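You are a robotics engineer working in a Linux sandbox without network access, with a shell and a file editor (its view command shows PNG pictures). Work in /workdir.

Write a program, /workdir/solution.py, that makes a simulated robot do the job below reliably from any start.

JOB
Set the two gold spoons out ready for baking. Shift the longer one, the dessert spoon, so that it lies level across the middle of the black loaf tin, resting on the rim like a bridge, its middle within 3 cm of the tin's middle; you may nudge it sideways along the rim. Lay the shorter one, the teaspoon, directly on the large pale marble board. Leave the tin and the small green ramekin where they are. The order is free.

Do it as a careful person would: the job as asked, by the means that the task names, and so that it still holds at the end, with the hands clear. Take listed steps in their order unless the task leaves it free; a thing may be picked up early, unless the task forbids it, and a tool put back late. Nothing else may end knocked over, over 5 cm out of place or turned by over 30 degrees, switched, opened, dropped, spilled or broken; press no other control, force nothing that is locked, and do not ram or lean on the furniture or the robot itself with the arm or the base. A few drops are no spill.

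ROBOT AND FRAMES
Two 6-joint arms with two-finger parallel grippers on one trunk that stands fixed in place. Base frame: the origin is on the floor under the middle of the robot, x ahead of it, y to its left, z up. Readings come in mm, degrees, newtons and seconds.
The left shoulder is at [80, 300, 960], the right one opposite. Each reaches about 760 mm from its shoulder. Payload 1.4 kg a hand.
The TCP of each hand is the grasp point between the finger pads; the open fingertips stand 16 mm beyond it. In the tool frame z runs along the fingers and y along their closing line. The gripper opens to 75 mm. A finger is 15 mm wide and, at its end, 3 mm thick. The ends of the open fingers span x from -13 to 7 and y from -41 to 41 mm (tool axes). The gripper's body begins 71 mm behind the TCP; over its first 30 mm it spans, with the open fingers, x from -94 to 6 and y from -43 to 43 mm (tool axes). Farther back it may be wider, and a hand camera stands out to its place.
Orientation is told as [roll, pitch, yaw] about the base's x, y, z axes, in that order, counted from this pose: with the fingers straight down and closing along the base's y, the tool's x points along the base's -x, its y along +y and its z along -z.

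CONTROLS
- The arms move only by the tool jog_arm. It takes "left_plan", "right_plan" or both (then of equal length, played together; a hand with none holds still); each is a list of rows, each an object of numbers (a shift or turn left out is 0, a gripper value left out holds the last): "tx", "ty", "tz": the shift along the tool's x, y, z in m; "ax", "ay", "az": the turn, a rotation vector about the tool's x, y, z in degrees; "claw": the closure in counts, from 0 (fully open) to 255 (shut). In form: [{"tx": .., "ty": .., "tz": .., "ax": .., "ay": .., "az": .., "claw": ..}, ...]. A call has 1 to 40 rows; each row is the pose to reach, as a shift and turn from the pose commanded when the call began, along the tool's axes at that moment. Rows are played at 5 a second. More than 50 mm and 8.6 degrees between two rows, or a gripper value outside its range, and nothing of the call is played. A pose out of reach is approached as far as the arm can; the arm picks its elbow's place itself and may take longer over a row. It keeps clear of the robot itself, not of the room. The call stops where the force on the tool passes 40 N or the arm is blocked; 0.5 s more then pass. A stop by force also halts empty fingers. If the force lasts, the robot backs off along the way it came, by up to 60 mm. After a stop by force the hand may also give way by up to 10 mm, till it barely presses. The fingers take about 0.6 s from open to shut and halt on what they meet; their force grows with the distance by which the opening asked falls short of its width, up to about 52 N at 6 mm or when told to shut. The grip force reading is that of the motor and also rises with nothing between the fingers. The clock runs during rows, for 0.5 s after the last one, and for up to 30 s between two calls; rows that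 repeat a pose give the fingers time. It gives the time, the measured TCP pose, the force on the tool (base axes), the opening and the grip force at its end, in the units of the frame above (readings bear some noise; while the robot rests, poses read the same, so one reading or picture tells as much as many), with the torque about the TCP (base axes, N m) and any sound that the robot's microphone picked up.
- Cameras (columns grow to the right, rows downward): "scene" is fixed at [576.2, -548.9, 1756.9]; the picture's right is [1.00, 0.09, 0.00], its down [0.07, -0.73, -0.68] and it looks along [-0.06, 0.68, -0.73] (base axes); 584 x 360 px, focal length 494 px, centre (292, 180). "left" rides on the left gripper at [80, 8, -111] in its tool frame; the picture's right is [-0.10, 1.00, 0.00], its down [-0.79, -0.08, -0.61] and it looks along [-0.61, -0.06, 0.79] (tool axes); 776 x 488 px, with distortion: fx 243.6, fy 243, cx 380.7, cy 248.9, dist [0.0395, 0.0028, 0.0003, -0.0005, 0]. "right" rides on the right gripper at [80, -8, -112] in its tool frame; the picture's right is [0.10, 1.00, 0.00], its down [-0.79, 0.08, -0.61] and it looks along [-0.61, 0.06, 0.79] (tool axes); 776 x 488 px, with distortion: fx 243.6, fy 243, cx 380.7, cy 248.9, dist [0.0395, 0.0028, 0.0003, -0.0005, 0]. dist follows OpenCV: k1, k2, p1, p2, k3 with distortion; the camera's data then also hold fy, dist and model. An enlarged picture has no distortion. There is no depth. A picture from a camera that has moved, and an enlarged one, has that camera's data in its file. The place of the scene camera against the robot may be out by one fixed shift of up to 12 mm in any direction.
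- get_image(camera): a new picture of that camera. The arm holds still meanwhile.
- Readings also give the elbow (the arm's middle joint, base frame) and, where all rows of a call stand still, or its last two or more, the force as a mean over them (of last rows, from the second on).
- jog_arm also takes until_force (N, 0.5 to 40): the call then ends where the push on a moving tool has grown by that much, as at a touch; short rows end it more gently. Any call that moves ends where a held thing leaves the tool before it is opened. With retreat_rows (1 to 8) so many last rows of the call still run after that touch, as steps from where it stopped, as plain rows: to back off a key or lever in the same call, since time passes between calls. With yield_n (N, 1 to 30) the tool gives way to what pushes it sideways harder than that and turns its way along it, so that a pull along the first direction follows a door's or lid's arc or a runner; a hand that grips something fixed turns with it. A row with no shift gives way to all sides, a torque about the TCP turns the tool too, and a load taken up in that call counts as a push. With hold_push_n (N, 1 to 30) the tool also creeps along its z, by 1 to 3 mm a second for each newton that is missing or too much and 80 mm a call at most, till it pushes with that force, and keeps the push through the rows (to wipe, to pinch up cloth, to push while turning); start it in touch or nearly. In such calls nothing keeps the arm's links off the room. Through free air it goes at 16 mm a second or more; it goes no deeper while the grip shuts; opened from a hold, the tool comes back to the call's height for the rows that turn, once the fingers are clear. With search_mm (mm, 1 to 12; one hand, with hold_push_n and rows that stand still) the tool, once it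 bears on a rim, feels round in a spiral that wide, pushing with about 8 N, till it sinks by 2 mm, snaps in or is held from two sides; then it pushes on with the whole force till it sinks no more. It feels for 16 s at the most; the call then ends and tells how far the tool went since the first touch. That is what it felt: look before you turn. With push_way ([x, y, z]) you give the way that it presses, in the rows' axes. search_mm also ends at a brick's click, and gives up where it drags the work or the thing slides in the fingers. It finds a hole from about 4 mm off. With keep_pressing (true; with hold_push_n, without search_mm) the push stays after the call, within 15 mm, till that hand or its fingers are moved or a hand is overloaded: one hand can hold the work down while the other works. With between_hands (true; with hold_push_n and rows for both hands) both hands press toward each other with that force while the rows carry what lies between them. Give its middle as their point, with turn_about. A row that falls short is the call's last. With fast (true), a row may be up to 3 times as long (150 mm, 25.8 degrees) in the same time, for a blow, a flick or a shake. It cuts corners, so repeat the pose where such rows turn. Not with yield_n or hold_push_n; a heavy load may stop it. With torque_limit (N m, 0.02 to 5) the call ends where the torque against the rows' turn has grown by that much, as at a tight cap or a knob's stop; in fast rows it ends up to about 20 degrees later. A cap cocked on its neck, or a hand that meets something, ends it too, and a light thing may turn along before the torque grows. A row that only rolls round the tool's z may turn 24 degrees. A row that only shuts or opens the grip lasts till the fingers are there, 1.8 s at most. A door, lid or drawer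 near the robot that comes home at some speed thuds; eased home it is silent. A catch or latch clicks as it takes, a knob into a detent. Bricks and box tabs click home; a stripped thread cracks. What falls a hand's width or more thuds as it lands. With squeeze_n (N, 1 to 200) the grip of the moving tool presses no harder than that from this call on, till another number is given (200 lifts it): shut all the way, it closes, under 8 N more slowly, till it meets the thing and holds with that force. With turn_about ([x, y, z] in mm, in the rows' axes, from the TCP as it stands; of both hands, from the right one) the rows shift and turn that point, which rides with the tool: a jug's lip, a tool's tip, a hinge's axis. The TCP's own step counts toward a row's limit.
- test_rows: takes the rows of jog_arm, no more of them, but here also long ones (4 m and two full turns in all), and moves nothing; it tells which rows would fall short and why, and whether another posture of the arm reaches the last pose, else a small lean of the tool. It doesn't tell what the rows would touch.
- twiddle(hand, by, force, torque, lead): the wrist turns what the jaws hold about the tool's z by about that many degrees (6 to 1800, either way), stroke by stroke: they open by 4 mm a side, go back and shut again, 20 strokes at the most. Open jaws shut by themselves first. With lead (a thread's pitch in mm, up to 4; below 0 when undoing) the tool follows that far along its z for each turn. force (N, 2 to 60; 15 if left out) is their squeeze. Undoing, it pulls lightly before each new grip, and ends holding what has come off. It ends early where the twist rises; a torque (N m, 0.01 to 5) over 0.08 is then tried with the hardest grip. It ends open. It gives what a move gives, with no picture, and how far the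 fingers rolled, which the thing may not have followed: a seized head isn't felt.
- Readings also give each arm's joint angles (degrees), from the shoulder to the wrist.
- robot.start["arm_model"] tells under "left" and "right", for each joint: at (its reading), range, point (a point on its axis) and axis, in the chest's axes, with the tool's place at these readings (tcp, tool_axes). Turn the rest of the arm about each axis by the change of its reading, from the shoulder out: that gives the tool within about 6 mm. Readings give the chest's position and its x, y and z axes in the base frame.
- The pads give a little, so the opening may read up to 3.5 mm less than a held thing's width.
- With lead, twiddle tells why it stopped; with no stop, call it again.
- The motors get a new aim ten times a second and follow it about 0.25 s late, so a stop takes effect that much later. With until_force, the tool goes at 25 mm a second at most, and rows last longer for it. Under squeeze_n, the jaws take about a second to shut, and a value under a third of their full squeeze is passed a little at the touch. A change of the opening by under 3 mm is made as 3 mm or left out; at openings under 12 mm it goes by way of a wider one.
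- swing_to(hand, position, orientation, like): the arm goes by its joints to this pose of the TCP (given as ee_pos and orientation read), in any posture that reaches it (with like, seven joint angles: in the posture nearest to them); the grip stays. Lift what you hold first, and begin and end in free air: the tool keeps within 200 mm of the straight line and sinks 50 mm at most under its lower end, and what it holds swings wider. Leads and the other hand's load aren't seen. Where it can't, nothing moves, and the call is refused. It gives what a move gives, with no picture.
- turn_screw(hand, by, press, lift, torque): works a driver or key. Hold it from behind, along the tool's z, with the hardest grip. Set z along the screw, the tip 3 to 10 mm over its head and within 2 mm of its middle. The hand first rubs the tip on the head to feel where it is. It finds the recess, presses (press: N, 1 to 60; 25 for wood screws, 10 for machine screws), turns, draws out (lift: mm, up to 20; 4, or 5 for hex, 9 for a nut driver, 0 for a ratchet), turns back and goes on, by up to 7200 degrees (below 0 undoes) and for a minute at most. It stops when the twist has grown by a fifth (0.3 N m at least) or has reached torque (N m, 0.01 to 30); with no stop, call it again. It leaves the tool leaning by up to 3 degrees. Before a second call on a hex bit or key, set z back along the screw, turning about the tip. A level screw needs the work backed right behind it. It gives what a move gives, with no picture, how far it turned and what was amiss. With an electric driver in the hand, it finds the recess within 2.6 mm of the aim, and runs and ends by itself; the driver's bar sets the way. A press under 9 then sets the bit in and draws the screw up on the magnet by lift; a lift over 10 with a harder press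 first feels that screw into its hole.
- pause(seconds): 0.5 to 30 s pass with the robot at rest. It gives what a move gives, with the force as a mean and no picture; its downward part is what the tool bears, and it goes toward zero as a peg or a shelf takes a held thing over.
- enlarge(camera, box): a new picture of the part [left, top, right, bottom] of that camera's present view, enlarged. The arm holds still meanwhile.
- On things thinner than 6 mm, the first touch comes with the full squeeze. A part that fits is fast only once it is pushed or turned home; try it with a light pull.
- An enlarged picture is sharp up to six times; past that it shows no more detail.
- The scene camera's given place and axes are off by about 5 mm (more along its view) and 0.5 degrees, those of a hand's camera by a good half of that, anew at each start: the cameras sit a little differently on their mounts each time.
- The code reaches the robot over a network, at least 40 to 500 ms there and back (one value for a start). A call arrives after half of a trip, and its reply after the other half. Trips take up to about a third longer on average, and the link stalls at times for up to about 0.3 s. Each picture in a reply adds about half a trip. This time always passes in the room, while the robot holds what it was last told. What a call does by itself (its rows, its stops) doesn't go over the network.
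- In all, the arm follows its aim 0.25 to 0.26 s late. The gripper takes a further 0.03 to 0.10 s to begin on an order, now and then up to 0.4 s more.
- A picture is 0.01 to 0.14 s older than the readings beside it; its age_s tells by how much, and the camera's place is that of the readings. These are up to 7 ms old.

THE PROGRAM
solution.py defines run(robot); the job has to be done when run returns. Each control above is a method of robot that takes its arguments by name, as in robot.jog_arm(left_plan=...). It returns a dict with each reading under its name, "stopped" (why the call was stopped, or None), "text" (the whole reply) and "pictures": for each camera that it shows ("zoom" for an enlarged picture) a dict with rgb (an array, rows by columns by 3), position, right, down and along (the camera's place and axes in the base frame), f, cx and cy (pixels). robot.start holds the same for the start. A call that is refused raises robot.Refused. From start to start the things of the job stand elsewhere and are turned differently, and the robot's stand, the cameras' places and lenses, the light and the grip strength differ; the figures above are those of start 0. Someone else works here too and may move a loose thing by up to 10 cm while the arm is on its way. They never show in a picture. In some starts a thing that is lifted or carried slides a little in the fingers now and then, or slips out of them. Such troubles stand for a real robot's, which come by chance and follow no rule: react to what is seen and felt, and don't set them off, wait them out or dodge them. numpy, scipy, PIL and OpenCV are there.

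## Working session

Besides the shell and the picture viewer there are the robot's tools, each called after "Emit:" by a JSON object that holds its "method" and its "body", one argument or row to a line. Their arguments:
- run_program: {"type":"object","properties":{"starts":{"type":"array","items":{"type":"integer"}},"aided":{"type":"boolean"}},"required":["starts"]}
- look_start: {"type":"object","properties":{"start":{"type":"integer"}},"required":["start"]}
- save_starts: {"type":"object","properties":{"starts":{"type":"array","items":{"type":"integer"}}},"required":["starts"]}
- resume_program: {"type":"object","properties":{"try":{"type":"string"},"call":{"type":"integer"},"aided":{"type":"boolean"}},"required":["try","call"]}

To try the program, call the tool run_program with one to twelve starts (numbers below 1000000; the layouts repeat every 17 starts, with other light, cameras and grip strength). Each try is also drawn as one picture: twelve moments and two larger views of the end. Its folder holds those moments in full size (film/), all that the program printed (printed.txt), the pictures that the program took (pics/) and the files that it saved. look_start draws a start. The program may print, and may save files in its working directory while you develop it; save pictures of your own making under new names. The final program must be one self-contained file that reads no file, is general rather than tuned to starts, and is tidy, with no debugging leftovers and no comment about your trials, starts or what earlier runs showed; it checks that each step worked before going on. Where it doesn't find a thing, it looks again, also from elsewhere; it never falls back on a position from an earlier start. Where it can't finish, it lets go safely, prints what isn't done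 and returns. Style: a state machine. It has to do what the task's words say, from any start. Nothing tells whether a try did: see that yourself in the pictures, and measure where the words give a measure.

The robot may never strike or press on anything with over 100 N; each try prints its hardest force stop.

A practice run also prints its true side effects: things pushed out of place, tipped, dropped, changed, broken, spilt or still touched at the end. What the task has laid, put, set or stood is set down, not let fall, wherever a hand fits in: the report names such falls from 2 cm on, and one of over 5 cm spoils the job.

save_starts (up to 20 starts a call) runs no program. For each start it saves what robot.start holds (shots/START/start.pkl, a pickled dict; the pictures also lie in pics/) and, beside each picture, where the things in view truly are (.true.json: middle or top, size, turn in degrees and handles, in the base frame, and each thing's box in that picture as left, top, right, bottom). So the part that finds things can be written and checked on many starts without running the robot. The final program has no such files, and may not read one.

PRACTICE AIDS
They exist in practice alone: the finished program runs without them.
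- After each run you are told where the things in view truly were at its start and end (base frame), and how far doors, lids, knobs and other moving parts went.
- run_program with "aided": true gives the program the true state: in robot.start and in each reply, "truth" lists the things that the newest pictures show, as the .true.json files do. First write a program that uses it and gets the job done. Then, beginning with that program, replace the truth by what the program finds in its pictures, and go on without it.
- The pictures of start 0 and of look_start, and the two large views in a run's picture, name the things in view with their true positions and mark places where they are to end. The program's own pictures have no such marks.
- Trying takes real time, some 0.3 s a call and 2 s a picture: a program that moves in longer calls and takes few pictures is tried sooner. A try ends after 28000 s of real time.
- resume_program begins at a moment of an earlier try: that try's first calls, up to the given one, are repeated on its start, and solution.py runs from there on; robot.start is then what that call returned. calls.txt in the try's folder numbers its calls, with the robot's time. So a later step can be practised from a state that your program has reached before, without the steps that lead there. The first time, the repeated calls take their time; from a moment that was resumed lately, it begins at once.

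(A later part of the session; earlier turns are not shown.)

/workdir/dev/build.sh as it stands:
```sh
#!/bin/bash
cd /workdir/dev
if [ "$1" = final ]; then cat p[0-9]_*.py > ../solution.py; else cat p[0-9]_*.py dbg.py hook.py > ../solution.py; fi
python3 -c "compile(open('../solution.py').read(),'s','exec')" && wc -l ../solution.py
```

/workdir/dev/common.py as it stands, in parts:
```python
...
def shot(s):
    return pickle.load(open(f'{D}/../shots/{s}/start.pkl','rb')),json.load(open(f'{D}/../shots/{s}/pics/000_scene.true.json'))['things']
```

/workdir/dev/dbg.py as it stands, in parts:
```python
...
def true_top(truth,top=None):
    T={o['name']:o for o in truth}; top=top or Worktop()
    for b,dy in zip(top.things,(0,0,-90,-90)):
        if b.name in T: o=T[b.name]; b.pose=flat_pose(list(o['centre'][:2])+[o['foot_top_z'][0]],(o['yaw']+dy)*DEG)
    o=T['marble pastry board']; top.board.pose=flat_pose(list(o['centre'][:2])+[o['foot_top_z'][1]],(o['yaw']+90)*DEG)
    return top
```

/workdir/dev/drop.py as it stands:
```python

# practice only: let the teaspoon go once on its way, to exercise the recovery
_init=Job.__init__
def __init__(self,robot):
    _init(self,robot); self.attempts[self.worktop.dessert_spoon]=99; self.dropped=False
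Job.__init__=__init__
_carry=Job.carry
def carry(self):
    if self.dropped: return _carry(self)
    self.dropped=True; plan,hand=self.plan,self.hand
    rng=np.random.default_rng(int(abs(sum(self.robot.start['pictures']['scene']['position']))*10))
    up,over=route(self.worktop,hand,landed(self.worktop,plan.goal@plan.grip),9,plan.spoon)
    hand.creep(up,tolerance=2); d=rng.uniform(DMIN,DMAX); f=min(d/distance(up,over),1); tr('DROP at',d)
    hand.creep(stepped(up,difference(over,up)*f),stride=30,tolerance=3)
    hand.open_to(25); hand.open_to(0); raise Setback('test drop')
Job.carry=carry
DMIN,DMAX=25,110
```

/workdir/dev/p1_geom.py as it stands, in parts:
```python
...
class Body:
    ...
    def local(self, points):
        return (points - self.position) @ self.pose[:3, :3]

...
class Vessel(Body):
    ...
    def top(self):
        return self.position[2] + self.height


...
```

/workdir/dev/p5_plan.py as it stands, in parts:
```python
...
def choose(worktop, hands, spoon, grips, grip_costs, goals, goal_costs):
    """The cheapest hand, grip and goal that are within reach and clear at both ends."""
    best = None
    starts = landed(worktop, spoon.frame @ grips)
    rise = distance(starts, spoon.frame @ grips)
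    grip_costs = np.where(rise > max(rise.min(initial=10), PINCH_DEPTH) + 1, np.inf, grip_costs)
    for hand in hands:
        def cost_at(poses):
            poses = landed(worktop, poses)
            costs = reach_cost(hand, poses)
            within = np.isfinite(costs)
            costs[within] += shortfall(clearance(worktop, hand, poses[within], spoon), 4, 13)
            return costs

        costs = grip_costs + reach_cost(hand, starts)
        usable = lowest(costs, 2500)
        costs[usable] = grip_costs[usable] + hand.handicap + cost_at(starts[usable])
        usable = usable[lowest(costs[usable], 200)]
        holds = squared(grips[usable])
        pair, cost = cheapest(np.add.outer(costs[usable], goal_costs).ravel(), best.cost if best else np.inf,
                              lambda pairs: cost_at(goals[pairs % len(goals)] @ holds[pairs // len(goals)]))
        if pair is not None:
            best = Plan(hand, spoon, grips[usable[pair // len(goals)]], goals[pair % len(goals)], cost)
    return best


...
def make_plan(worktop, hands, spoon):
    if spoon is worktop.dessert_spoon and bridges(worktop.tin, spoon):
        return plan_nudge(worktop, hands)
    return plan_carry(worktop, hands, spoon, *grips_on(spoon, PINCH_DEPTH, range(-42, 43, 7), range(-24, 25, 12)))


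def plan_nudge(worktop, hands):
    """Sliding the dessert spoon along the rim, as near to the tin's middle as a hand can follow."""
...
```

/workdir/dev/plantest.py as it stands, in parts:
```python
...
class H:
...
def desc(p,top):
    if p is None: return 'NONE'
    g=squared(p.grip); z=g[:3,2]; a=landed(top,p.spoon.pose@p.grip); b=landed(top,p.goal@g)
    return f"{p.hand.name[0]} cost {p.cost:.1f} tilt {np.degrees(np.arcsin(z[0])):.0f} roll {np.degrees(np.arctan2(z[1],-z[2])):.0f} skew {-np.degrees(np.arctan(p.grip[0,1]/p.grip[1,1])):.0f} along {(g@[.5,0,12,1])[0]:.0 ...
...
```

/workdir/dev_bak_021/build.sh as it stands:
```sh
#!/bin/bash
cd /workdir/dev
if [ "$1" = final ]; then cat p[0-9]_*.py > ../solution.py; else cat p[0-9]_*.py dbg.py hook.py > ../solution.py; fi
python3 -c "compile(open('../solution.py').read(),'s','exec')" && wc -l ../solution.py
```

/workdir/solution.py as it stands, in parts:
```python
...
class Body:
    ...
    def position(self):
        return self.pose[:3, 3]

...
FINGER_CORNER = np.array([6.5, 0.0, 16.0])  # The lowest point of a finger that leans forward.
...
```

```bash
cd /workdir/dev; cat p2_vision.py p3_search.py
```

```text
# ----------------------------------------------------------------------------- vision

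class View:
    """One picture, from a camera that sits at `mount` on the body `rig`."""

    def __init__(self, picture, rig, mount):
        self.rig, self.mount, self.stated_pose = rig, mount, camera_pose(picture)
        self.focal = np.array([picture["f"], picture.get("fy", picture["f"])], float)
        self.centre = np.array([picture["cx"], picture["cy"]], float)
        self.distortion = np.asarray(picture.get("dist", np.zeros(5)), float)
        self.rgb = picture["rgb"]
        self.size = np.array(self.rgb.shape[1::-1])
        self.channels = self._colour_channels()

    def _colour_channels(self):
        """How gold, green and dark each pixel is, whatever the light; about 1 on such a thing."""
        log = np.log(cv2.GaussianBlur(self.rgb.astype(np.float32), (0, 0), 0.6) + 12)
        red, blue = log[..., 0] - log[..., 1], log[..., 2] - log[..., 1]
        bright = (self.rgb[..., 1] >= np.percentile(self.rgb[..., 1], 55)) & (np.abs(blue) < 0.3)
        red, blue = red - np.median(red[bright]), blue - np.median(blue[bright])
        gold = np.minimum(-blue, 2 * red - blue) - 2 * np.maximum(red - 0.35, 0)
        dark = (np.median(log[..., 1][bright]) - log[..., 1]) / 0.7
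        return {"gold": np.clip(gold / 0.9, 0, 1),
                "green": np.clip(np.minimum(-red, 0.03 - blue) / 0.1, 0, 1) * (gold < 0.35),
                "dark": dark,
                "black": np.clip(dark - 0.3, 0, 1) * np.clip(3 - 10 * red, 0, 1)}

    @property
    def camera(self):
        return self.rig.pose @ self.mount

    @property
    def eye(self):
        return self.camera[:3, 3]

    def _local(self, points):
        camera = self.camera
        return (points - camera[:3, 3]) @ camera[:3, :3]

    def project(self, points):
        local = self._local(points)
        x, y = np.moveaxis(local[..., :2] / np.maximum(local[..., 2:], 1.0), -1, 0)
        k1, k2, p1, p2, k3 = self.distortion
        r2 = np.minimum(x * x + y * y, 9.0)
        radial = 1 + r2 * (k1 + r2 * (k2 + r2 * k3))
        return self.centre + self.focal * np.stack([x * radial + 2 * p1 * x * y + p2 * (r2 + 2 * x * x),
                                                    y * radial + 2 * p2 * x * y + p1 * (r2 + 2 * y * y)], -1)

    def frames(self, points, margin=4):
        pixels = self.project(points)
        inside = (pixels > margin) & (pixels < self.size - 1 - margin)
        return inside.all(-1) & (self._local(points)[..., 2] > 15)

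    def sample(self, colour, pixels):
        indices = np.moveaxis(pixels[..., ::-1], -1, 0) - 0.5
        return map_coordinates(self.channels[colour], indices, order=1, mode="nearest")

    def colour_at(self, colour, points):
        return self.sample(colour, self.project(points)) * self.frames(points, 0)


def camera_pose(picture):
    axes = np.column_stack([picture["right"], picture["down"], picture["along"]])
    return pose_of(picture["position"], Rotation.from_matrix(axes).as_matrix())


class Camera:
    """The robot's camera of that name, which sits at `mount` on the body `rig`."""

    def __init__(self, robot, name, rig, mount):
        self.robot, self.name, self.rig, self.mount = robot, name, rig, mount
        self.whole = None

    def view(self):
        self.whole = View(self.robot.get_image(camera=self.name)["pictures"][self.name], self.rig, self.mount)
        return self.whole

    def close_up(self, points):
        """An enlargement of the part of the last view that holds the points."""
        size, pixels = self.whole.size, self.whole.project(points)
        half = size / 2 * np.clip(((np.ptp(pixels, axis=0) + 24) / size).max(), 1 / 5, 1)
        centre = np.clip((pixels.min(0) + pixels.max(0)) / 2, half, size - half)
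        box = np.rint(np.r_[centre - half, centre + half]).astype(int).tolist()
        picture = self.robot.enlarge(camera=self.name, box=box)["pictures"]["zoom"]
        stand = Body("stand", pose=self.whole.camera)
        return View(picture, stand, inverse(self.whole.stated_pose) @ camera_pose(picture))


class Outline:
    """Points on a body's visible outline in one view, and the edges found near them."""

    def __init__(self, view, body, others, search):
        self.view, self.body = view, body
        found = [self._match(*self._visible(body.parts, others, body.colour), body.colour, search)]
        if body.mouth is not None:
            found.append(self._match(*self._visible([body.mouth], others, None), "dark", search))
        self.points, self.normals, self.edges, self.weights = map(np.concatenate, zip(*found))

    def _visible(self, parts, others, colour):
        """Samples the parts' outline wherever nothing hides it and no such colour lies behind it."""
        view, body = self.view, self.body
        eye = body.local(view.eye)
        points, outward = [], []
        for part in parts:
            edges = part.outline(eye)
            along = edges[:, 1] - edges[:, 0]
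            side = unit(np.cross(along, edges[:, 0] - eye))
            side *= np.sign(((edges[:, 0] - part.points.mean(0)) * side).sum(1))[:, None]
            angles = np.linalg.norm(unit(edges[:, 1] - eye) - unit(edges[:, 0] - eye), axis=1)
            ends = np.r_[0, np.cumsum(angles * view.focal[0])]
            places = np.arange(2, ends[-1], max(4, ends[-1] / 220))
            index = np.searchsorted(ends, places) - 1
            share = (places - ends[index]) / (ends[index + 1] - ends[index])
            points.append(edges[index, 0] + along[index] * share[:, None])
            outward.append(side[index])
        points, outward = np.vstack(points), np.vstack(outward) @ body.pose[:3, :3].T
        world = apply(body.pose, points)
        pixel = np.linalg.norm(world - view.eye, axis=1, keepdims=True) / view.focal[0]
        keep = view.frames(world)
        if body.mouth is not None:
            keep &= points[:, 2] > 10  # The foot is lost in its shadow.
        if colour is None:  # Only the near side of a mouth, seen from above, makes a clear edge.
            sight = unit(world - view.eye)
            keep &= (outward[:, 2] < 0.1) & (sight[:, 2] < -0.12)
        for other in {body, *others} - ({body} if colour is None else set()):
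            for offset in (2.5,) if other is body else (-3.0, 3.0):
                targets = (world + outward * pixel * offset)[keep]
                keep[keep] = ~other.hides(view.eye, targets, np.inf if other.colour == colour else 0.999)
        if body.colour != "gold":  # A spoon may lie here that has not been found yet.
            keep &= np.max([view.colour_at("gold", world + outward * pixel * offset) for offset in (-3, 3)], 0) < 0.4
        world, outward = world[keep], outward[keep]
        pixels = view.project(world)
        tangents = view.project(world + 0.05 * unit(np.cross(outward, world - view.eye))) - pixels
        normals = unit(tangents[:, ::-1] * [1, -1])
        normals *= np.sign(((view.project(world + 0.05 * outward) - pixels) * normals).sum(1))[:, None]
        return points[keep], pixels, normals

    def _match(self, points, pixels, normals, colour, search):
        """Looks up to `search` pixels along each normal for the place where the colour ends."""
        offsets = np.arange(-search - 4, search + 4.1, 0.5)
        lines = pixels[:, None] + offsets[:, None] * normals[:, None]
        tangents = normals[:, None, ::-1] * [1, -1]
        profile = np.mean([self.view.sample(colour, lines + side * tangents) for side in (-1.5, 0, 1.5)], 0)
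        drop = -7 * gaussian_filter1d(profile, 2.0, axis=1, order=1, mode="nearest")
        peaks = (drop >= np.roll(drop, 1, 1)) & (drop >= np.roll(drop, -1, 1))
        nearness = np.exp(-0.5 * (offsets / search) ** 2) * (np.abs(offsets) <= search)
        best = np.clip((drop * peaks * nearness).argmax(1), 1, len(offsets) - 2)
        before, peak, after = (drop[np.arange(len(best)), best + k] for k in (-1, 0, 1))
        curvature = np.minimum(before - 2 * peak + after, -1e-6)
        offset = offsets[best] + np.clip(0.25 * (before - after) / curvature, -0.5, 0.5)
        weights = np.clip((peak - 0.08) / 0.3, 0, 1) * (np.abs(offset) <= search)
        return points, normals, pixels + offset[:, None] * normals, weights

    def misses(self):
        pixels = self.view.project(apply(self.body.pose, self.points))
        return ((pixels - self.edges) * self.normals).sum(1)

    def agreeing(self):
        return (np.abs(self.misses()) < 2) & (self.weights > 0.05)


def fit(sightings, freedom, searches):
    """Moves bodies until their outlines lie on the edges in the pictures.

    sightings: (view, body, bodies that may hide it). freedom: for each body that may
    move, how far (three shifts, three turns) it is likely to. Returns the agreement.
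    """
    bodies = list(freedom)
    origins = [body.pose for body in bodies]
    stiffness = np.concatenate([1 / np.maximum(freedom[body], 1e-6) ** 2 for body in bodies])
    for search in searches:
        outlines = [Outline(*sighting, search) for sighting in sightings]
        for tolerance in (search, search / 2, search / 3):
            normal = np.diag(stiffness)
            gradient = stiffness * np.concatenate([difference(b.pose, o) for b, o in zip(bodies, origins)])
            for outline in outlines:
                world, miss = apply(outline.body.pose, outline.points), outline.misses()
                pixels = outline.view.project(world)
                slope = np.stack([((outline.view.project(world + 0.01 * axis) - pixels) * outline.normals).sum(1)
                                  for axis in np.eye(3)], 1) / 0.01
                jacobian = np.zeros((len(world), 6 * len(bodies)))
                for k, body in enumerate(bodies):
                    sign = int(body is outline.body) - int(body is outline.view.rig)
                    jacobian[:, 6 * k:6 * k + 6] = sign * np.c_[slope, np.cross(world - body.position, slope)]
                scale = max(tolerance, 1.2)
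                weights = outline.weights / (1 + (miss / scale) ** 2) ** 2 / (2 * scale) ** 2
                normal += jacobian.T @ (jacobian * weights[:, None])
                gradient += jacobian.T @ (miss * weights)
            for body, step in zip(bodies, np.linalg.solve(normal, -gradient).reshape(-1, 6)):
                body.pose = stepped(body.pose, step)
    return agreement(sightings)


def agreement(sightings):
    """The share of each sighting's outline that lies on an edge in the picture, and the number of its points."""
    agreeing = [Outline(*sighting, 4).agreeing() for sighting in sightings]
    counts = np.array([len(good) for good in agreeing])
    return np.array([good.sum() for good in agreeing]) / np.maximum(counts, 1), counts


def absent(shares, counts, least):
    """Which outlines are well in sight, yet hardly show."""
    return (shares < least) & (counts > 30)


def freedom_of(xy=0.0, z=0.0, lean=0.0, yaw=0.0):
    return np.array([xy, xy, z, lean * DEG, lean * DEG, yaw * DEG])


# ----------------------------------------------------------------------------- search

WORKSPACE_MIDDLE = np.array([620.0, 0.0, 925.0])  # Before the robot, at about the height of a worktop.
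WORKSPACE_HALF_SIZE = (380, 520)
CELL = 2.0
SURE, PLAUSIBLE = 0.72, 0.5  # Shares of an outline that agree with a picture.


def grid(half_size):
    """Level points around the origin; the first index runs along x."""
    x, y = np.meshgrid(*(np.arange(-half, half + 1, CELL) for half in half_size), indexing="ij")
    return np.stack([x, y, 0 * x], -1)


def along_sight(view, points, z):
    """Where the lines of sight through the points meet the level z."""
    return view.eye + (points - view.eye) * np.expand_dims((z - view.eye[2]) / (points[..., 2] - view.eye[2]), -1)


def likely_poses(view, body, parts, level, yaws, known):
    """The few upright poses at a level in which these parts of the body best cover its colour, edge on edge."""
    middle = np.r_[WORKSPACE_MIDDLE[:2], level]
    places = middle + grid(WORKSPACE_HALF_SIZE)
    tops = places + body.height * UP
    reach = int((body.length / 2 + 10) / CELL)

    def cover(shapes, pose, size):
        """How many of the shapes show in each cell of a grid around the middle."""
        masks = []
        for part in shapes:
            seen = along_sight(view, apply(pose, part.points), level + body.height)
            corners = np.rint((seen - middle)[:, :2] / CELL + np.floor_divide(size, 2)).astype(np.int32)
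            masks.append(cv2.fillConvexPoly(np.zeros(size, np.float32), cv2.convexHull(corners[:, ::-1].copy()), 1))
        return sum(masks)

    def template(yaw):
        return cover(parts, flat_pose(middle, yaw), (2 * reach + 1,) * 2)

    fill = view.colour_at("black" if body.colour == "dark" else body.colour, tops)
    slope = np.gradient(cv2.GaussianBlur(view.colour_at(body.colour, tops), (0, 0), 1))
    slope /= np.hypot(*slope) + 0.15
    if body.colour != "gold":
        slope *= maximum_filter(view.colour_at("gold", tops), 5) < 0.3
    for other in known:
        if other.colour == body.colour:
            free = maximum_filter(cover(other.parts, other.pose, fill.shape), 7) == 0
            fill, slope = fill * free, slope * free
    edges = -np.gradient(slope[0], axis=0) - np.gradient(slope[1], axis=1)  # Sums to the slope round a patch.
    evidence = 2 * edges / np.hypot(*np.gradient(template(0))).sum() + 0.5 * fill / template(0).sum()
    best, best_yaw = np.zeros_like(evidence), np.zeros_like(evidence)
    for yaw in yaws:
        score = cv2.filter2D(evidence, -1, template(yaw), borderType=cv2.BORDER_CONSTANT)
        best, best_yaw = np.maximum(score, best), np.where(score > best, yaw, best_yaw)
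    peaks = np.argwhere((best == maximum_filter(best, 31)) & (best > 0.3))
    peaks = sorted(map(tuple, peaks), key=lambda peak: -best[peak])[:4]
    return [flat_pose(places[peak], best_yaw[peak]) for peak in peaks]


def level_poses(view, worktop, spoon, guess):
    """The spoon as seen in `guess`, on each level that could bear it."""
    board = worktop.board.position[2]
    levels = np.array([board - Board.THICKNESS, board, board + Vessel.FLOOR, worktop.ramekin.top, worktop.tin.top])
    middles, ends = (along_sight(view, point, levels + spoon.THICKNESS)
                     for point in apply(guess, combinations([0, 20], [0], [spoon.THICKNESS])))
    poses = flat_pose(middles - spoon.THICKNESS * UP, np.arctan2(*(ends - middles).T[1::-1]))
    return poses[worktop.bears(spoon, poses, 2.5)]


def fallen_poses(views, worktop, spoon, guess):
    """The poses at any slant and roll that best cover the gold; `guess` gives their line in the first view."""
    sight = unit(guess[:3, 3] - views[0].eye)
    line = unit(guess[:3, 0] - (guess[:3, 0] @ sight) * sight)
    slide, height, swing = combinations(np.arange(-42, 67, 6), np.arange(-14, 80, 4), np.arange(0, 360, 5) * DEG).T
    along = np.outer(np.cos(swing), line) + np.outer(np.sin(swing), sight)
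    across = unit(np.cross(UP, along))
    middles = along_sight(views[0], guess[:3, 3] + np.outer(slide, line), worktop.board.position[2] + height)
    poses = pose_of(middles, np.stack([along, across, np.cross(along, across)], -1))[np.abs(along[:, 2]) < 0.85]
    poses = poses[worktop.bears(spoon, poses, 10)]

    def gold(points):
        return sum(np.minimum(2 * view.colour_at("gold", apply(poses, points)), 1).sum(1) for view in views)

    poses = poses[np.argsort(gold(spoon.around) - gold(spoon.within))[:3]]
    return np.concatenate([spoon.rolled(poses, roll * DEG) for roll in (0, -60, 60, -120, 120, 180)])


def frame_evidence(shade, shown, span, length):
    """At each cell: signs of two edges along the second index, `span` apart, with no edge between them."""
    def mean(image, across, along):
        return cv2.blur(image, (along, across))

    def most(image, across):
        return cv2.dilate(image, np.ones((across, 1)))

    half = int(span / 2 / CELL)
    step = np.abs(mean(np.gradient(shade, axis=0) * shown, 1, 21))
    crest = (step - mean(step, 9, 1)) * (step == most(step, 5))
    line = mean(most(np.clip(crest / 0.011, 0, 1), 3) * shown, 1, int(length / CELL))
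    inside = most(line, 2 * half - 7) + 2 * mean(line, 2 * half - 7, 1)
    side = np.minimum((line + 0.045) / (mean(shown, 1, int(length / CELL)) + 0.15), 0.7)
    return np.roll(side, half, 0) + np.roll(side, -half, 0) - inside


def fit_board(view, worktop, others):
    """Finds the rectangle under the vessels that has straight edges all round and none inside."""
    board = worktop.board
    middle = np.mean([vessel.position for vessel in worktop.vessels], axis=0)
    cells = grid((420, 420))
    coarse = middle + cells[::3, ::3]
    hidden = np.any([body.hides(view.eye, coarse.reshape(-1, 3)) for body in others], axis=0)
    hidden = maximum_filter(hidden.reshape(coarse.shape[:2]) | ~view.frames(coarse), 3)
    shown = cv2.resize(np.float32(~hidden), cells.shape[:2])
    shade = cv2.GaussianBlur(view.colour_at("dark", middle + cells), (0, 0), 0.7)
    feet = np.vstack([apply(vessel.pose, vessel.ring(vessel.width / 4, 0)) for vessel in worktop.vessels])
    best = -np.inf
    for yaw in np.arange(0, 180, 1.0):
        frame = flat_pose(middle, yaw * DEG)
        matrix = cv2.getRotationMatrix2D((len(cells) // 2,) * 2, -yaw, 1)
        turned, valid = (cv2.warpAffine(image, matrix, image.shape) for image in (shade, shown))
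        score = frame_evidence(turned, valid, board.length, board.width) \
            + frame_evidence(turned.T, valid.T, board.width, board.length).T
        spread = np.abs(cells[:, :1, :1] - apply(inverse(frame), feet)).max(1)
        score[~np.outer(spread[:, 0] < board.length / 2, spread[:, 1] < board.width / 2)] = -np.inf
        peak = np.unravel_index(score.argmax(), score.shape)
        if score[peak] > best:
            best, board.pose = score[peak], frame @ pose_of(cells[peak])
    return best / 4


class Survey:
    """A search for all the things, which may go on from one camera to the next.

    A trial is a list of sightings, poses from which to fit a thing to them, and the fit's freedom.
    """

    def __init__(self, worktop, hands):
        self.worktop, self.hands = worktop, hands
        self.found = []
        self.evidence = {}  # For each thing, the sightings that it was found by.

    @property
    def missing(self):
        worktop = self.worktop
        return [thing for thing in (*worktop.vessels, worktop.board, *worktop.spoons) if thing not in self.found]

    @property
    def landmarks(self):
        return [thing for thing in self.worktop.things if thing in self.found]

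    def search(self, camera):
        """Looks for what is missing. Each thing is needed to find the later ones, but for the spoons."""
        camera.view()
        for thing in self.missing:
            if self._find(thing, camera):
                self.found.append(thing)
            elif thing not in self.worktop.spoons:
                break

    def confirm(self, spoon, view):
        """Settles with a view from another side how the spoon lies: one view leaves its height and slant open."""
        sightings = [self.evidence[spoon][0], self._sighting(view, spoon)]
        return self._fit(spoon, [*self._level_trials(sightings, spoon.pose), self._fallen_trial(sightings, spoon.pose)])

    def _find(self, thing, camera):
        worktop = self.worktop
        if thing is worktop.board:
            view = camera.close_up(np.vstack([vessel.position + ellipse(270, 270, 0) for vessel in worktop.vessels]))
            return fit_board(view, worktop, self.landmarks + [hand.shadow() for hand in self.hands]) > 0.15
        trials = self._vessel_trials if thing in worktop.vessels else self._spoon_trials
        return self._fit(thing, trials(thing, camera))

    def _fit(self, thing, trials):
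        """Takes the trials in turn, and leaves the thing where its outline agrees best."""
        best, best_pose = PLAUSIBLE, None
        known_pose, lead = thing.pose, 0.0
        for sightings, poses, freedom in trials:
            view = sightings[0][0]
            for thing.pose in poses:
                reach = np.clip(5 * view.focal[0] / np.linalg.norm(thing.position - view.eye), 4, 16)
                shares, counts = fit(sightings, {thing: freedom}, np.geomspace(reach, 3, 5))
                share = np.mean(shares * counts / (counts + 10))
                if share > best + lead:
                    best, best_pose, self.evidence[thing] = share, thing.pose, sightings
            if best >= SURE:
                break
            lead = 0.0 if best_pose is None else 0.04  # A less likely trial has to be clearly better.
        thing.pose = known_pose if best_pose is None else best_pose
        return best_pose is not None

    def _sighting(self, view, thing):
        others = [body for body in self.landmarks if body is not thing]
        return view, thing, others + [hand.likeness() for hand in self.hands]

    def _vessel_trials(self, vessel, camera):
        tin = self.worktop.tin
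        if vessel is tin:
            level, yaws, freedom = WORKSPACE_MIDDLE[2], np.arange(0, 180, 2.5), freedom_of(xy=20, z=20, yaw=4)
        else:
            level, yaws, freedom = tin.position[2], np.zeros(1), freedom_of(xy=10)
        for guess in likely_poses(camera.whole, vessel, [vessel.parts[0], vessel.mouth], level, yaws * DEG, []):
            near = camera.close_up(apply(guess, np.vstack([part.points for part in vessel.parts])))
            yield [self._sighting(near, vessel)], [guess], freedom

    def _spoon_trials(self, spoon, camera):
        """First the whole spoon lying level; then its handle alone, beginning where the spoon last was."""
        level, yaws = self.worktop.ramekin.top, np.arange(0, 360, 4) * DEG
        places = [spoon.position] if spoon.position.any() else []
        for guess in likely_poses(camera.whole, spoon, spoon.parts, level, yaws, self.landmarks):
            places.append(guess[:3, 3])
            near = camera.close_up(apply(guess, spoon.skin))
            yield from self._level_trials([self._sighting(near, spoon)], guess)
        for place in places[:3]:
            near = camera.close_up(place + ellipse(110, 110, 0))
            lines = likely_poses(near, spoon, spoon.parts[1:], level, yaws[:45], self.landmarks)
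            lines.sort(key=lambda line: np.linalg.norm(near.project(line[:3, 3]) - near.project(place)))
            for line in lines[:2]:
                yield self._fallen_trial([self._sighting(near, spoon)], line)

    def _level_trials(self, sightings, guess):
        view, spoon, _ = sightings[0]
        poses = level_poses(view, self.worktop, spoon, guess)
        return [(sightings, variant, freedom_of(xy=6, yaw=4)) for variant in (poses, spoon.overturned(poses))]

    def _fallen_trial(self, sightings, guess):
        views, spoon = [sighting[0] for sighting in sightings], sightings[0][1]
        return sightings, fallen_poses(views, self.worktop, spoon, guess), freedom_of(6, 3, 10, 4)
```

```bash
cd /workdir/dev; sed -i 's/max(rise.min(initial=10), PINCH_DEPTH)/max(rise.min(), PINCH_DEPTH)/' p5_plan.py; ./build.sh; cat common.py; cat > plantest2.py <<'E'
from plantest import *
import common
G=plan_nudge.__globals__
for s in range(17):
    st,tr=shot(s); top=true_top(tr); hands=[H(st,k) for k in('left','right')]
    out=[]
    for d in (11,14):
        G['NUDGE_DEPTH']=d
        p=plan_nudge(top,hands)
        out.append(f"{desc(p,top)} off {p and top.tin.local(p.goal[:3,3])[0].round()}")
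    print(s,'\n    '.join(out))
E
python3 plantest2.py
```

```text
1565 ../solution.py
import pickle,json,sys,glob,os,time
D=os.path.dirname(os.path.abspath(__file__))
for f in sorted(glob.glob(D+'/p[0-9]_*.py'))+[D+'/dbg.py']: exec(compile(open(f).read(),f,'exec'))
from mont import mont
np.set_printoptions(precision=1,suppress=True,linewidth=200)
def read_pose(r,side): return pose_of(r[side+'_ee_pos'],Rotation.from_euler('xyz',r[side+'_orientation'],degrees=True).as_matrix()@FINGERS_DOWN)
def shot(s):
    return pickle.load(open(f'{D}/../shots/{s}/start.pkl','rb')),json.load(open(f'{D}/../shots/{s}/pics/000_scene.true.json'))['things']
0 l cost 2.6 tilt 50 roll -12 skew -0 along -4 slack 22/42 clear 16/21 off 0.0
    l cost 3.5 tilt 53 roll -12 skew -0 along 1 slack 27/45 clear 15/20 off 0.0
1 r cost 0.7 tilt 44 roll 0 skew -0 along -4 slack 30/40 clear 16/31 off 0.0
    r cost 0.5 tilt 41 roll 0 skew -0 along -4 slack 24/35 clear 16/31 off 0.0
2 r cost 1.0 tilt 44 roll 6 skew -0 along -4 slack 50/26 clear 15/29 off 0.0
    r cost 1.0 tilt 44 roll 6 skew -0 along -4 slack 50/26 clear 13/27 off 0.0
3 r cost 1.0 tilt -47 roll 0 skew -0 along -5 slack 33/24 clear 16/32 off 0.0
    r cost 1.0 tilt -47 roll 0 skew -0 along -5 slack 34/25 clear 15/30 off 0.0
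4 r cost 0.7 tilt 44 roll 0 skew -0 along -4 slack 28/40 clear 15/31 off 0.0
    r cost 0.7 tilt 41 roll -6 skew -0 along -4 slack 27/37 clear 15/29 off 0.0
5 l cost 1.9 tilt 50 roll -6 skew -0 along -4 slack 23/44 clear 16/24 off 0.0
    l cost 2.4 tilt 47 roll -12 skew -0 along 2 slack 22/42 clear 15/26 off 0.0
6 r cost 1.0 tilt 44 roll -6 skew -0 along -4 slack 27/38 clear 16/29 off -0.0
    r cost 0.8 tilt 44 roll 0 skew -0 along -4 slack 23/36 clear 15/29 off -0.0
7 r cost 0.7 tilt 44 roll 0 skew -0 along -4 slack 29/27 clear 15/31 off -0.0
    r cost 0.8 tilt 44 roll 0 skew -0 along -4 slack 30/28 clear 14/29 off -0.0
8 r cost 0.1 tilt 35 roll 0 skew -0 along -10 slack 40/26 clear 17/31 off 0.0
    r cost 0.2 tilt 35 roll 0 skew -0 along -4 slack 40/25 clear 16/35 off 0.0
9 r cost 1.6 tilt 50 roll 0 skew -0 along -4 slack 33/26 clear 15/26 off 0.0
    r cost 1.7 tilt 50 roll 0 skew -0 along 2 slack 31/24 clear 14/28 off 0.0
10 l cost 0.7 tilt 44 roll 0 skew -0 along -4 slack 28/39 clear 15/31 off 0.0
    l cost 0.7 tilt 41 roll -6 skew -0 along -4 slack 26/36 clear 15/29 off 0.0
11 r cost 5.6 tilt 62 roll 6 skew -0 along 7 slack 42/21 clear 10/19 off -0.0
    l cost 6.9 tilt 53 roll -24 skew -0 along 2 slack 21/43 clear 11/11 off -0.0
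12 l cost 20.8 tilt 26 roll -54 skew -0 along -4 slack 21/46 clear 10/12 off -0.0
    l cost 20.8 tilt 26 roll -54 skew -0 along 2 slack 18/46 clear 13/15 off -0.0
13 l cost 1.2 tilt 47 roll -6 skew -0 along -4 slack 25/42 clear 16/26 off 0.0
    l cost 1.7 tilt 47 roll -6 skew -0 along 2 slack 24/40 clear 15/28 off 0.0
14 r cost 1.0 tilt 44 roll 6 skew -0 along -4 slack 34/23 clear 15/29 off 0.0
    r cost 1.0 tilt 44 roll 6 skew -0 along -4 slack 35/24 clear 13/27 off 0.0
15 r cost 1.2 tilt 47 roll -6 skew -0 along -4 slack 23/37 clear 16/26 off 0.0
    r cost 1.7 tilt 50 roll 0 skew -0 along 2 slack 23/39 clear 13/28 off 0.0
16 r cost 0.6 tilt -44 roll 0 skew -0 along -10 slack 36/23 clear 16/38 off -0.0
    r cost 0.6 tilt -44 roll 0 skew -0 along -10 slack 37/24 clear 15/36 off -0.0
```

```bash
cd /workdir/dev; diff -r /workdir/dev_bak_021 /workdir/dev -x __pycache__; grep -n "depth" p5_plan.py; tail -3 ../solution.py; ls ../runs | tail -5
```

```text
diff -r -x __pycache__ /workdir/dev_bak_021/p5_plan.py /workdir/dev/p5_plan.py
102c102,103
<     grip_costs = np.where(distance(starts, spoon.frame @ grips) > PINCH_DEPTH + 1, np.inf, grip_costs)
---
>     rise = distance(starts, spoon.frame @ grips)
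>     grip_costs = np.where(rise > max(rise.min(), PINCH_DEPTH) + 1, np.inf, grip_costs)
diff -r -x __pycache__ /workdir/dev_bak_021/p6_job.py /workdir/dev/p6_job.py
196a197
>                 self.lower(spoon.pose)
199,203c200
<             levelled = flat_pose(apply(spoon.frame, pinched)[0], yaw_of(spoon.pose)) @ pose_of(-pinched[0])
<             underside = apply(levelled, spoon.underside)
<             height = (underside[:, 2] - self.worktop.surface(underside)).min()
<             hand.creep(landed(self.worktop, shifted(hand.pose, -height * UP)), tries=2)
<             spoon.pose = shifted(levelled, -height * UP)
---
>             self.lower(flat_pose(apply(spoon.frame, pinched)[0], yaw_of(spoon.pose)) @ pose_of(-pinched[0]))
255a253,259
> 
>     def lower(self, pose):
>         """Lowers the hand by as much as takes the spoon from this pose down onto what is under it."""
>         underside = apply(pose, self.spoon.underside)
>         descent = (self.worktop.surface(underside) - underside[:, 2]).max() * UP
>         self.hand.creep(landed(self.worktop, shifted(self.hand.pose, descent)), tries=2)
>         self.spoon.pose = shifted(pose, descent)
Only in /workdir/dev: plantest2.py
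79:def grips_on(spoon, depth, rolls, skews):
87:    position[:, 2] = -depth - (upright @ FINGER_CORNER)[:, 2]
    s=Spy(robot)
    try: _run(s)
    finally: pickle.dump(s.calls,open('log.pkl','wb'))
021_start41
021_start42
021_start44
021_start47
021_start50
```

```bash
cd /workdir/dev; python3 - <<'E'
s=open('p5_plan.py').read()
s=s.replace("""    position[:, 2] = -depth - (upright @ FINGER_CORNER)[:, 2]
""","""    depth = depth * (1 + np.abs(np.sin(roll)) / 3)  # Rolled fingers have part of the handle's width to pass.
    position[:, 2] = -depth - (upright @ FINGER_CORNER)[:, 2]
""")
open('p5_plan.py','w').write(s)
E
cat > plantest3.py <<'E'
from plantest import *
for s in range(17):
    st,tr=shot(s); top=true_top(tr); hands=[H(st,k) for k in('left','right')]
    print(s,desc(make_plan(top,hands,top.dessert_spoon),top),' || ',desc(make_plan(top,hands,top.teaspoon),top))
E
python3 plantest3.py; ./build.sh; cat drop.py >> ../solution.py
```

```text
0 l cost 3.0 tilt 50 roll -12 skew -0 along -4 slack 23/42 clear 15/21  ||  l cost 5.6 tilt 50 roll -7 skew -0 along -2 slack 57/18 clear 14/12
1 r cost 0.7 tilt 44 roll 0 skew -0 along -4 slack 30/40 clear 16/31  ||  l cost 1.8 tilt 35 roll 0 skew -0 along -8 slack 18/38 clear 18/22
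2 r cost 1.0 tilt 44 roll 6 skew -0 along -4 slack 50/26 clear 15/28  ||  l cost 3.2 tilt 50 roll 0 skew -0 along -2 slack 61/19 clear 17/12
3 r cost 1.0 tilt -47 roll 0 skew -0 along -5 slack 33/24 clear 16/32  ||  r cost 6.5 tilt -56 roll 14 skew -0 along 4 slack 20/61 clear 8/13
4 r cost 0.7 tilt 44 roll 0 skew -0 along -4 slack 28/40 clear 15/31  ||  l cost 1.7 tilt 32 roll 0 skew -0 along -8 slack 17/40 clear 18/24
5 l cost 2.0 tilt 47 roll -12 skew -0 along -4 slack 24/43 clear 15/23  ||  l cost 3.3 tilt 50 roll 0 skew -0 along -2 slack 63/23 clear 17/11
6 r cost 1.0 tilt 44 roll -6 skew -0 along -4 slack 27/38 clear 16/28  ||  l cost 1.8 tilt 32 roll 0 skew -0 along -8 slack 16/40 clear 19/24
7 r cost 0.7 tilt 44 roll 0 skew -0 along -4 slack 29/27 clear 15/31  ||  l cost 3.1 tilt 47 roll -7 skew -0 along -1 slack 43/21 clear 15/18
8 r cost 0.1 tilt 35 roll 0 skew -0 along -10 slack 40/26 clear 17/31  ||  l cost 8.2 tilt 53 roll -7 skew -0 along -2 slack 54/19 clear 13/6
9 r cost 1.6 tilt 50 roll 0 skew -0 along -4 slack 33/26 clear 15/26  ||  l cost 2.3 tilt 44 roll 0 skew -0 along -2 slack 45/21 clear 19/16
10 l cost 0.7 tilt 44 roll 0 skew -0 along -4 slack 28/39 clear 15/31  ||  l cost 11.6 tilt 38 roll -7 skew -0 along -7 slack 29/40 clear 15/8
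11 r cost 5.9 tilt 59 roll 12 skew -0 along 7 slack 41/21 clear 8/17  ||  l cost 5.2 tilt 50 roll -7 skew -0 along -2 slack 57/21 clear 14/13
12 l cost 20.8 tilt 26 roll -54 skew -0 along 2 slack 18/46 clear 13/15  ||  l cost 1.7 tilt 29 roll 0 skew -0 along -7 slack 25/34 clear 19/24
13 l cost 1.2 tilt 47 roll -6 skew -0 along -4 slack 25/42 clear 16/26  ||  l cost 5.8 tilt 50 roll 0 skew -0 along -2 slack 58/19 clear 17/9
14 r cost 1.0 tilt 44 roll 6 skew -0 along -4 slack 34/23 clear 15/28  ||  l cost 3.0 tilt 47 roll -7 skew -0 along -1 slack 54/19 clear 15/18
15 r cost 1.2 tilt 47 roll -6 skew -0 along -4 slack 23/37 clear 16/26  ||  l cost 2.1 tilt 29 roll -7 skew -0 along -7 slack 19/31 clear 17/23
16 r cost 0.6 tilt -44 roll 0 skew -0 along -10 slack 36/23 clear 16/38  ||  r cost 7.5 tilt -59 roll 14 skew -0 along -7 slack 20/42 clear 10/7
1566 ../solution.py
```

Emit:
{"method": "run_program", "body": {
  "starts": [50,41,44]
}}

```text
start 50: the program ran to its end; ended at 146 s after 103 calls; force stops 0; side effects: none; picture: runs/022_start50/film.png
truly, at the start (base frame, mm): dessert spoon middle [495.0, 12.0, 999.0], turned -43.0 degrees; loaf tin middle [558.0, -45.0, 961.0], turned -43.0 degrees; teaspoon middle [698.0, -188.0, 972.0], turned -43.0 degrees; marble pastry board middle [556.0, -165.0, 918.0], turned -130.0 degrees; ramekin middle [698.0, -188.0, 947.0], turned -132.0 degrees; dishwasher door middle [505.0, -294.0, 524.0], turned to 0.0 degrees (shut 0.0, open 88.0)
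truly, at the end (base frame, mm): dessert spoon middle [495.0, 12.0, 999.0], turned -43.0 degrees; loaf tin middle [558.0, -45.0, 961.0], turned -43.0 degrees; teaspoon middle [588.0, -248.0, 929.0], turned -36.0 degrees; marble pastry board middle [556.0, -165.0, 918.0], turned -130.0 degrees; dishwasher door middle [505.0, -294.0, 524.0], turned to 0.0 degrees (shut 0.0, open 88.0); ramekin middle [698.0, -187.0, 947.0], turned -132.0 degrees
truly, parts that move: dishwasher door turns from 0 (shut) to 88 (open) degrees: 0 at the start, 0 to 0 on the way, 0 at the end; radio tuning knob turns from 0 (shut) to 240 (open) degrees: 0 at the start, 0 to 0 on the way, 0 at the end; radio volume knob turns from 0 (shut) to 210 (open) degrees: 0 at the start, 0 to 0 on the way, 0 at the end
CARRY: test drop
Not done: the dessert spoon has not been laid across the middle of the tin.
Done: the teaspoon lies on the board.

start 41: the program ran to its end; ended at 161 s after 89 calls; force stops 0; side effects: none; picture: runs/022_start41/film.png
truly, at the start (base frame, mm): dessert spoon middle [618.0, -190.0, 999.0], turned 104.0 degrees; loaf tin middle [597.0, -107.0, 961.0], turned 104.0 degrees; teaspoon middle [559.0, 89.0, 972.0], turned 104.0 degrees; marble pastry board middle [665.0, -8.0, 918.0], turned 17.0 degrees; ramekin middle [559.0, 89.0, 947.0], turned 14.0 degrees
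truly, at the end (base frame, mm): dessert spoon middle [618.0, -190.0, 999.0], turned 104.0 degrees; loaf tin middle [597.0, -107.0, 961.0], turned 104.0 degrees; teaspoon middle [667.0, 161.0, 929.0], turned 99.0 degrees; marble pastry board middle [665.0, -8.0, 918.0], turned 17.0 degrees; ramekin middle [557.0, 90.0, 947.0], turned 13.0 degrees
truly, parts that move: radio volume knob turns from 0 (shut) to 210 (open) degrees: 0 at the start, 0 to 0 on the way, 0 at the end; radio tuning knob turns from 0 (shut) to 240 (open) degrees: 0 at the start, 0 to 0 on the way, 0 at the end
CARRY: test drop
Not done: the dessert spoon has not been laid across the middle of the tin.
Done: the teaspoon lies on the board.

start 44: the program ran to its end; ended at 158 s after 94 calls; force stops 0; side effects: none; picture: runs/022_start44/film.png
truly, at the start (base frame, mm): dessert spoon middle [528.0, -10.0, 999.0], turned 76.0 degrees; loaf tin middle [548.0, 73.0, 961.0], turned 76.0 degrees; teaspoon middle [605.0, 265.0, 972.0], turned 77.0 degrees; marble pastry board middle [654.0, 130.0, 918.0], turned -10.0 degrees; ramekin middle [604.0, 265.0, 947.0], turned -14.0 degrees; dishwasher door middle [549.0, 85.0, 524.0], turned to 0.0 degrees (shut 0.0, open 88.0)
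truly, at the end (base frame, mm): dessert spoon middle [528.0, -10.0, 999.0], turned 76.0 degrees; loaf tin middle [548.0, 73.0, 961.0], turned 76.0 degrees; teaspoon middle [606.0, 325.0, 929.0], turned -99.0 degrees; marble pastry board middle [654.0, 130.0, 918.0], turned -11.0 degrees; ramekin middle [604.0, 265.0, 947.0], turned -14.0 degrees; dishwasher door middle [549.0, 85.0, 524.0], turned to 0.0 degrees (shut 0.0, open 88.0)
truly, parts that move: dishwasher door turns from 0 (shut) to 88 (open) degrees: 0 at the start, 0 to 0 on the way, 0 at the end; radio volume knob turns from 0 (shut) to 210 (open) degrees: 0 at the start, 0 to 0 on the way, 0 at the end; radio tuning knob turns from 0 (shut) to 240 (open) degrees: 0 at the start, 0 to 0 on the way, 0 at the end
CARRY: test drop
Not done: the dessert spoon has not been laid across the middle of the tin.
Done: the teaspoon lies on the board.
```

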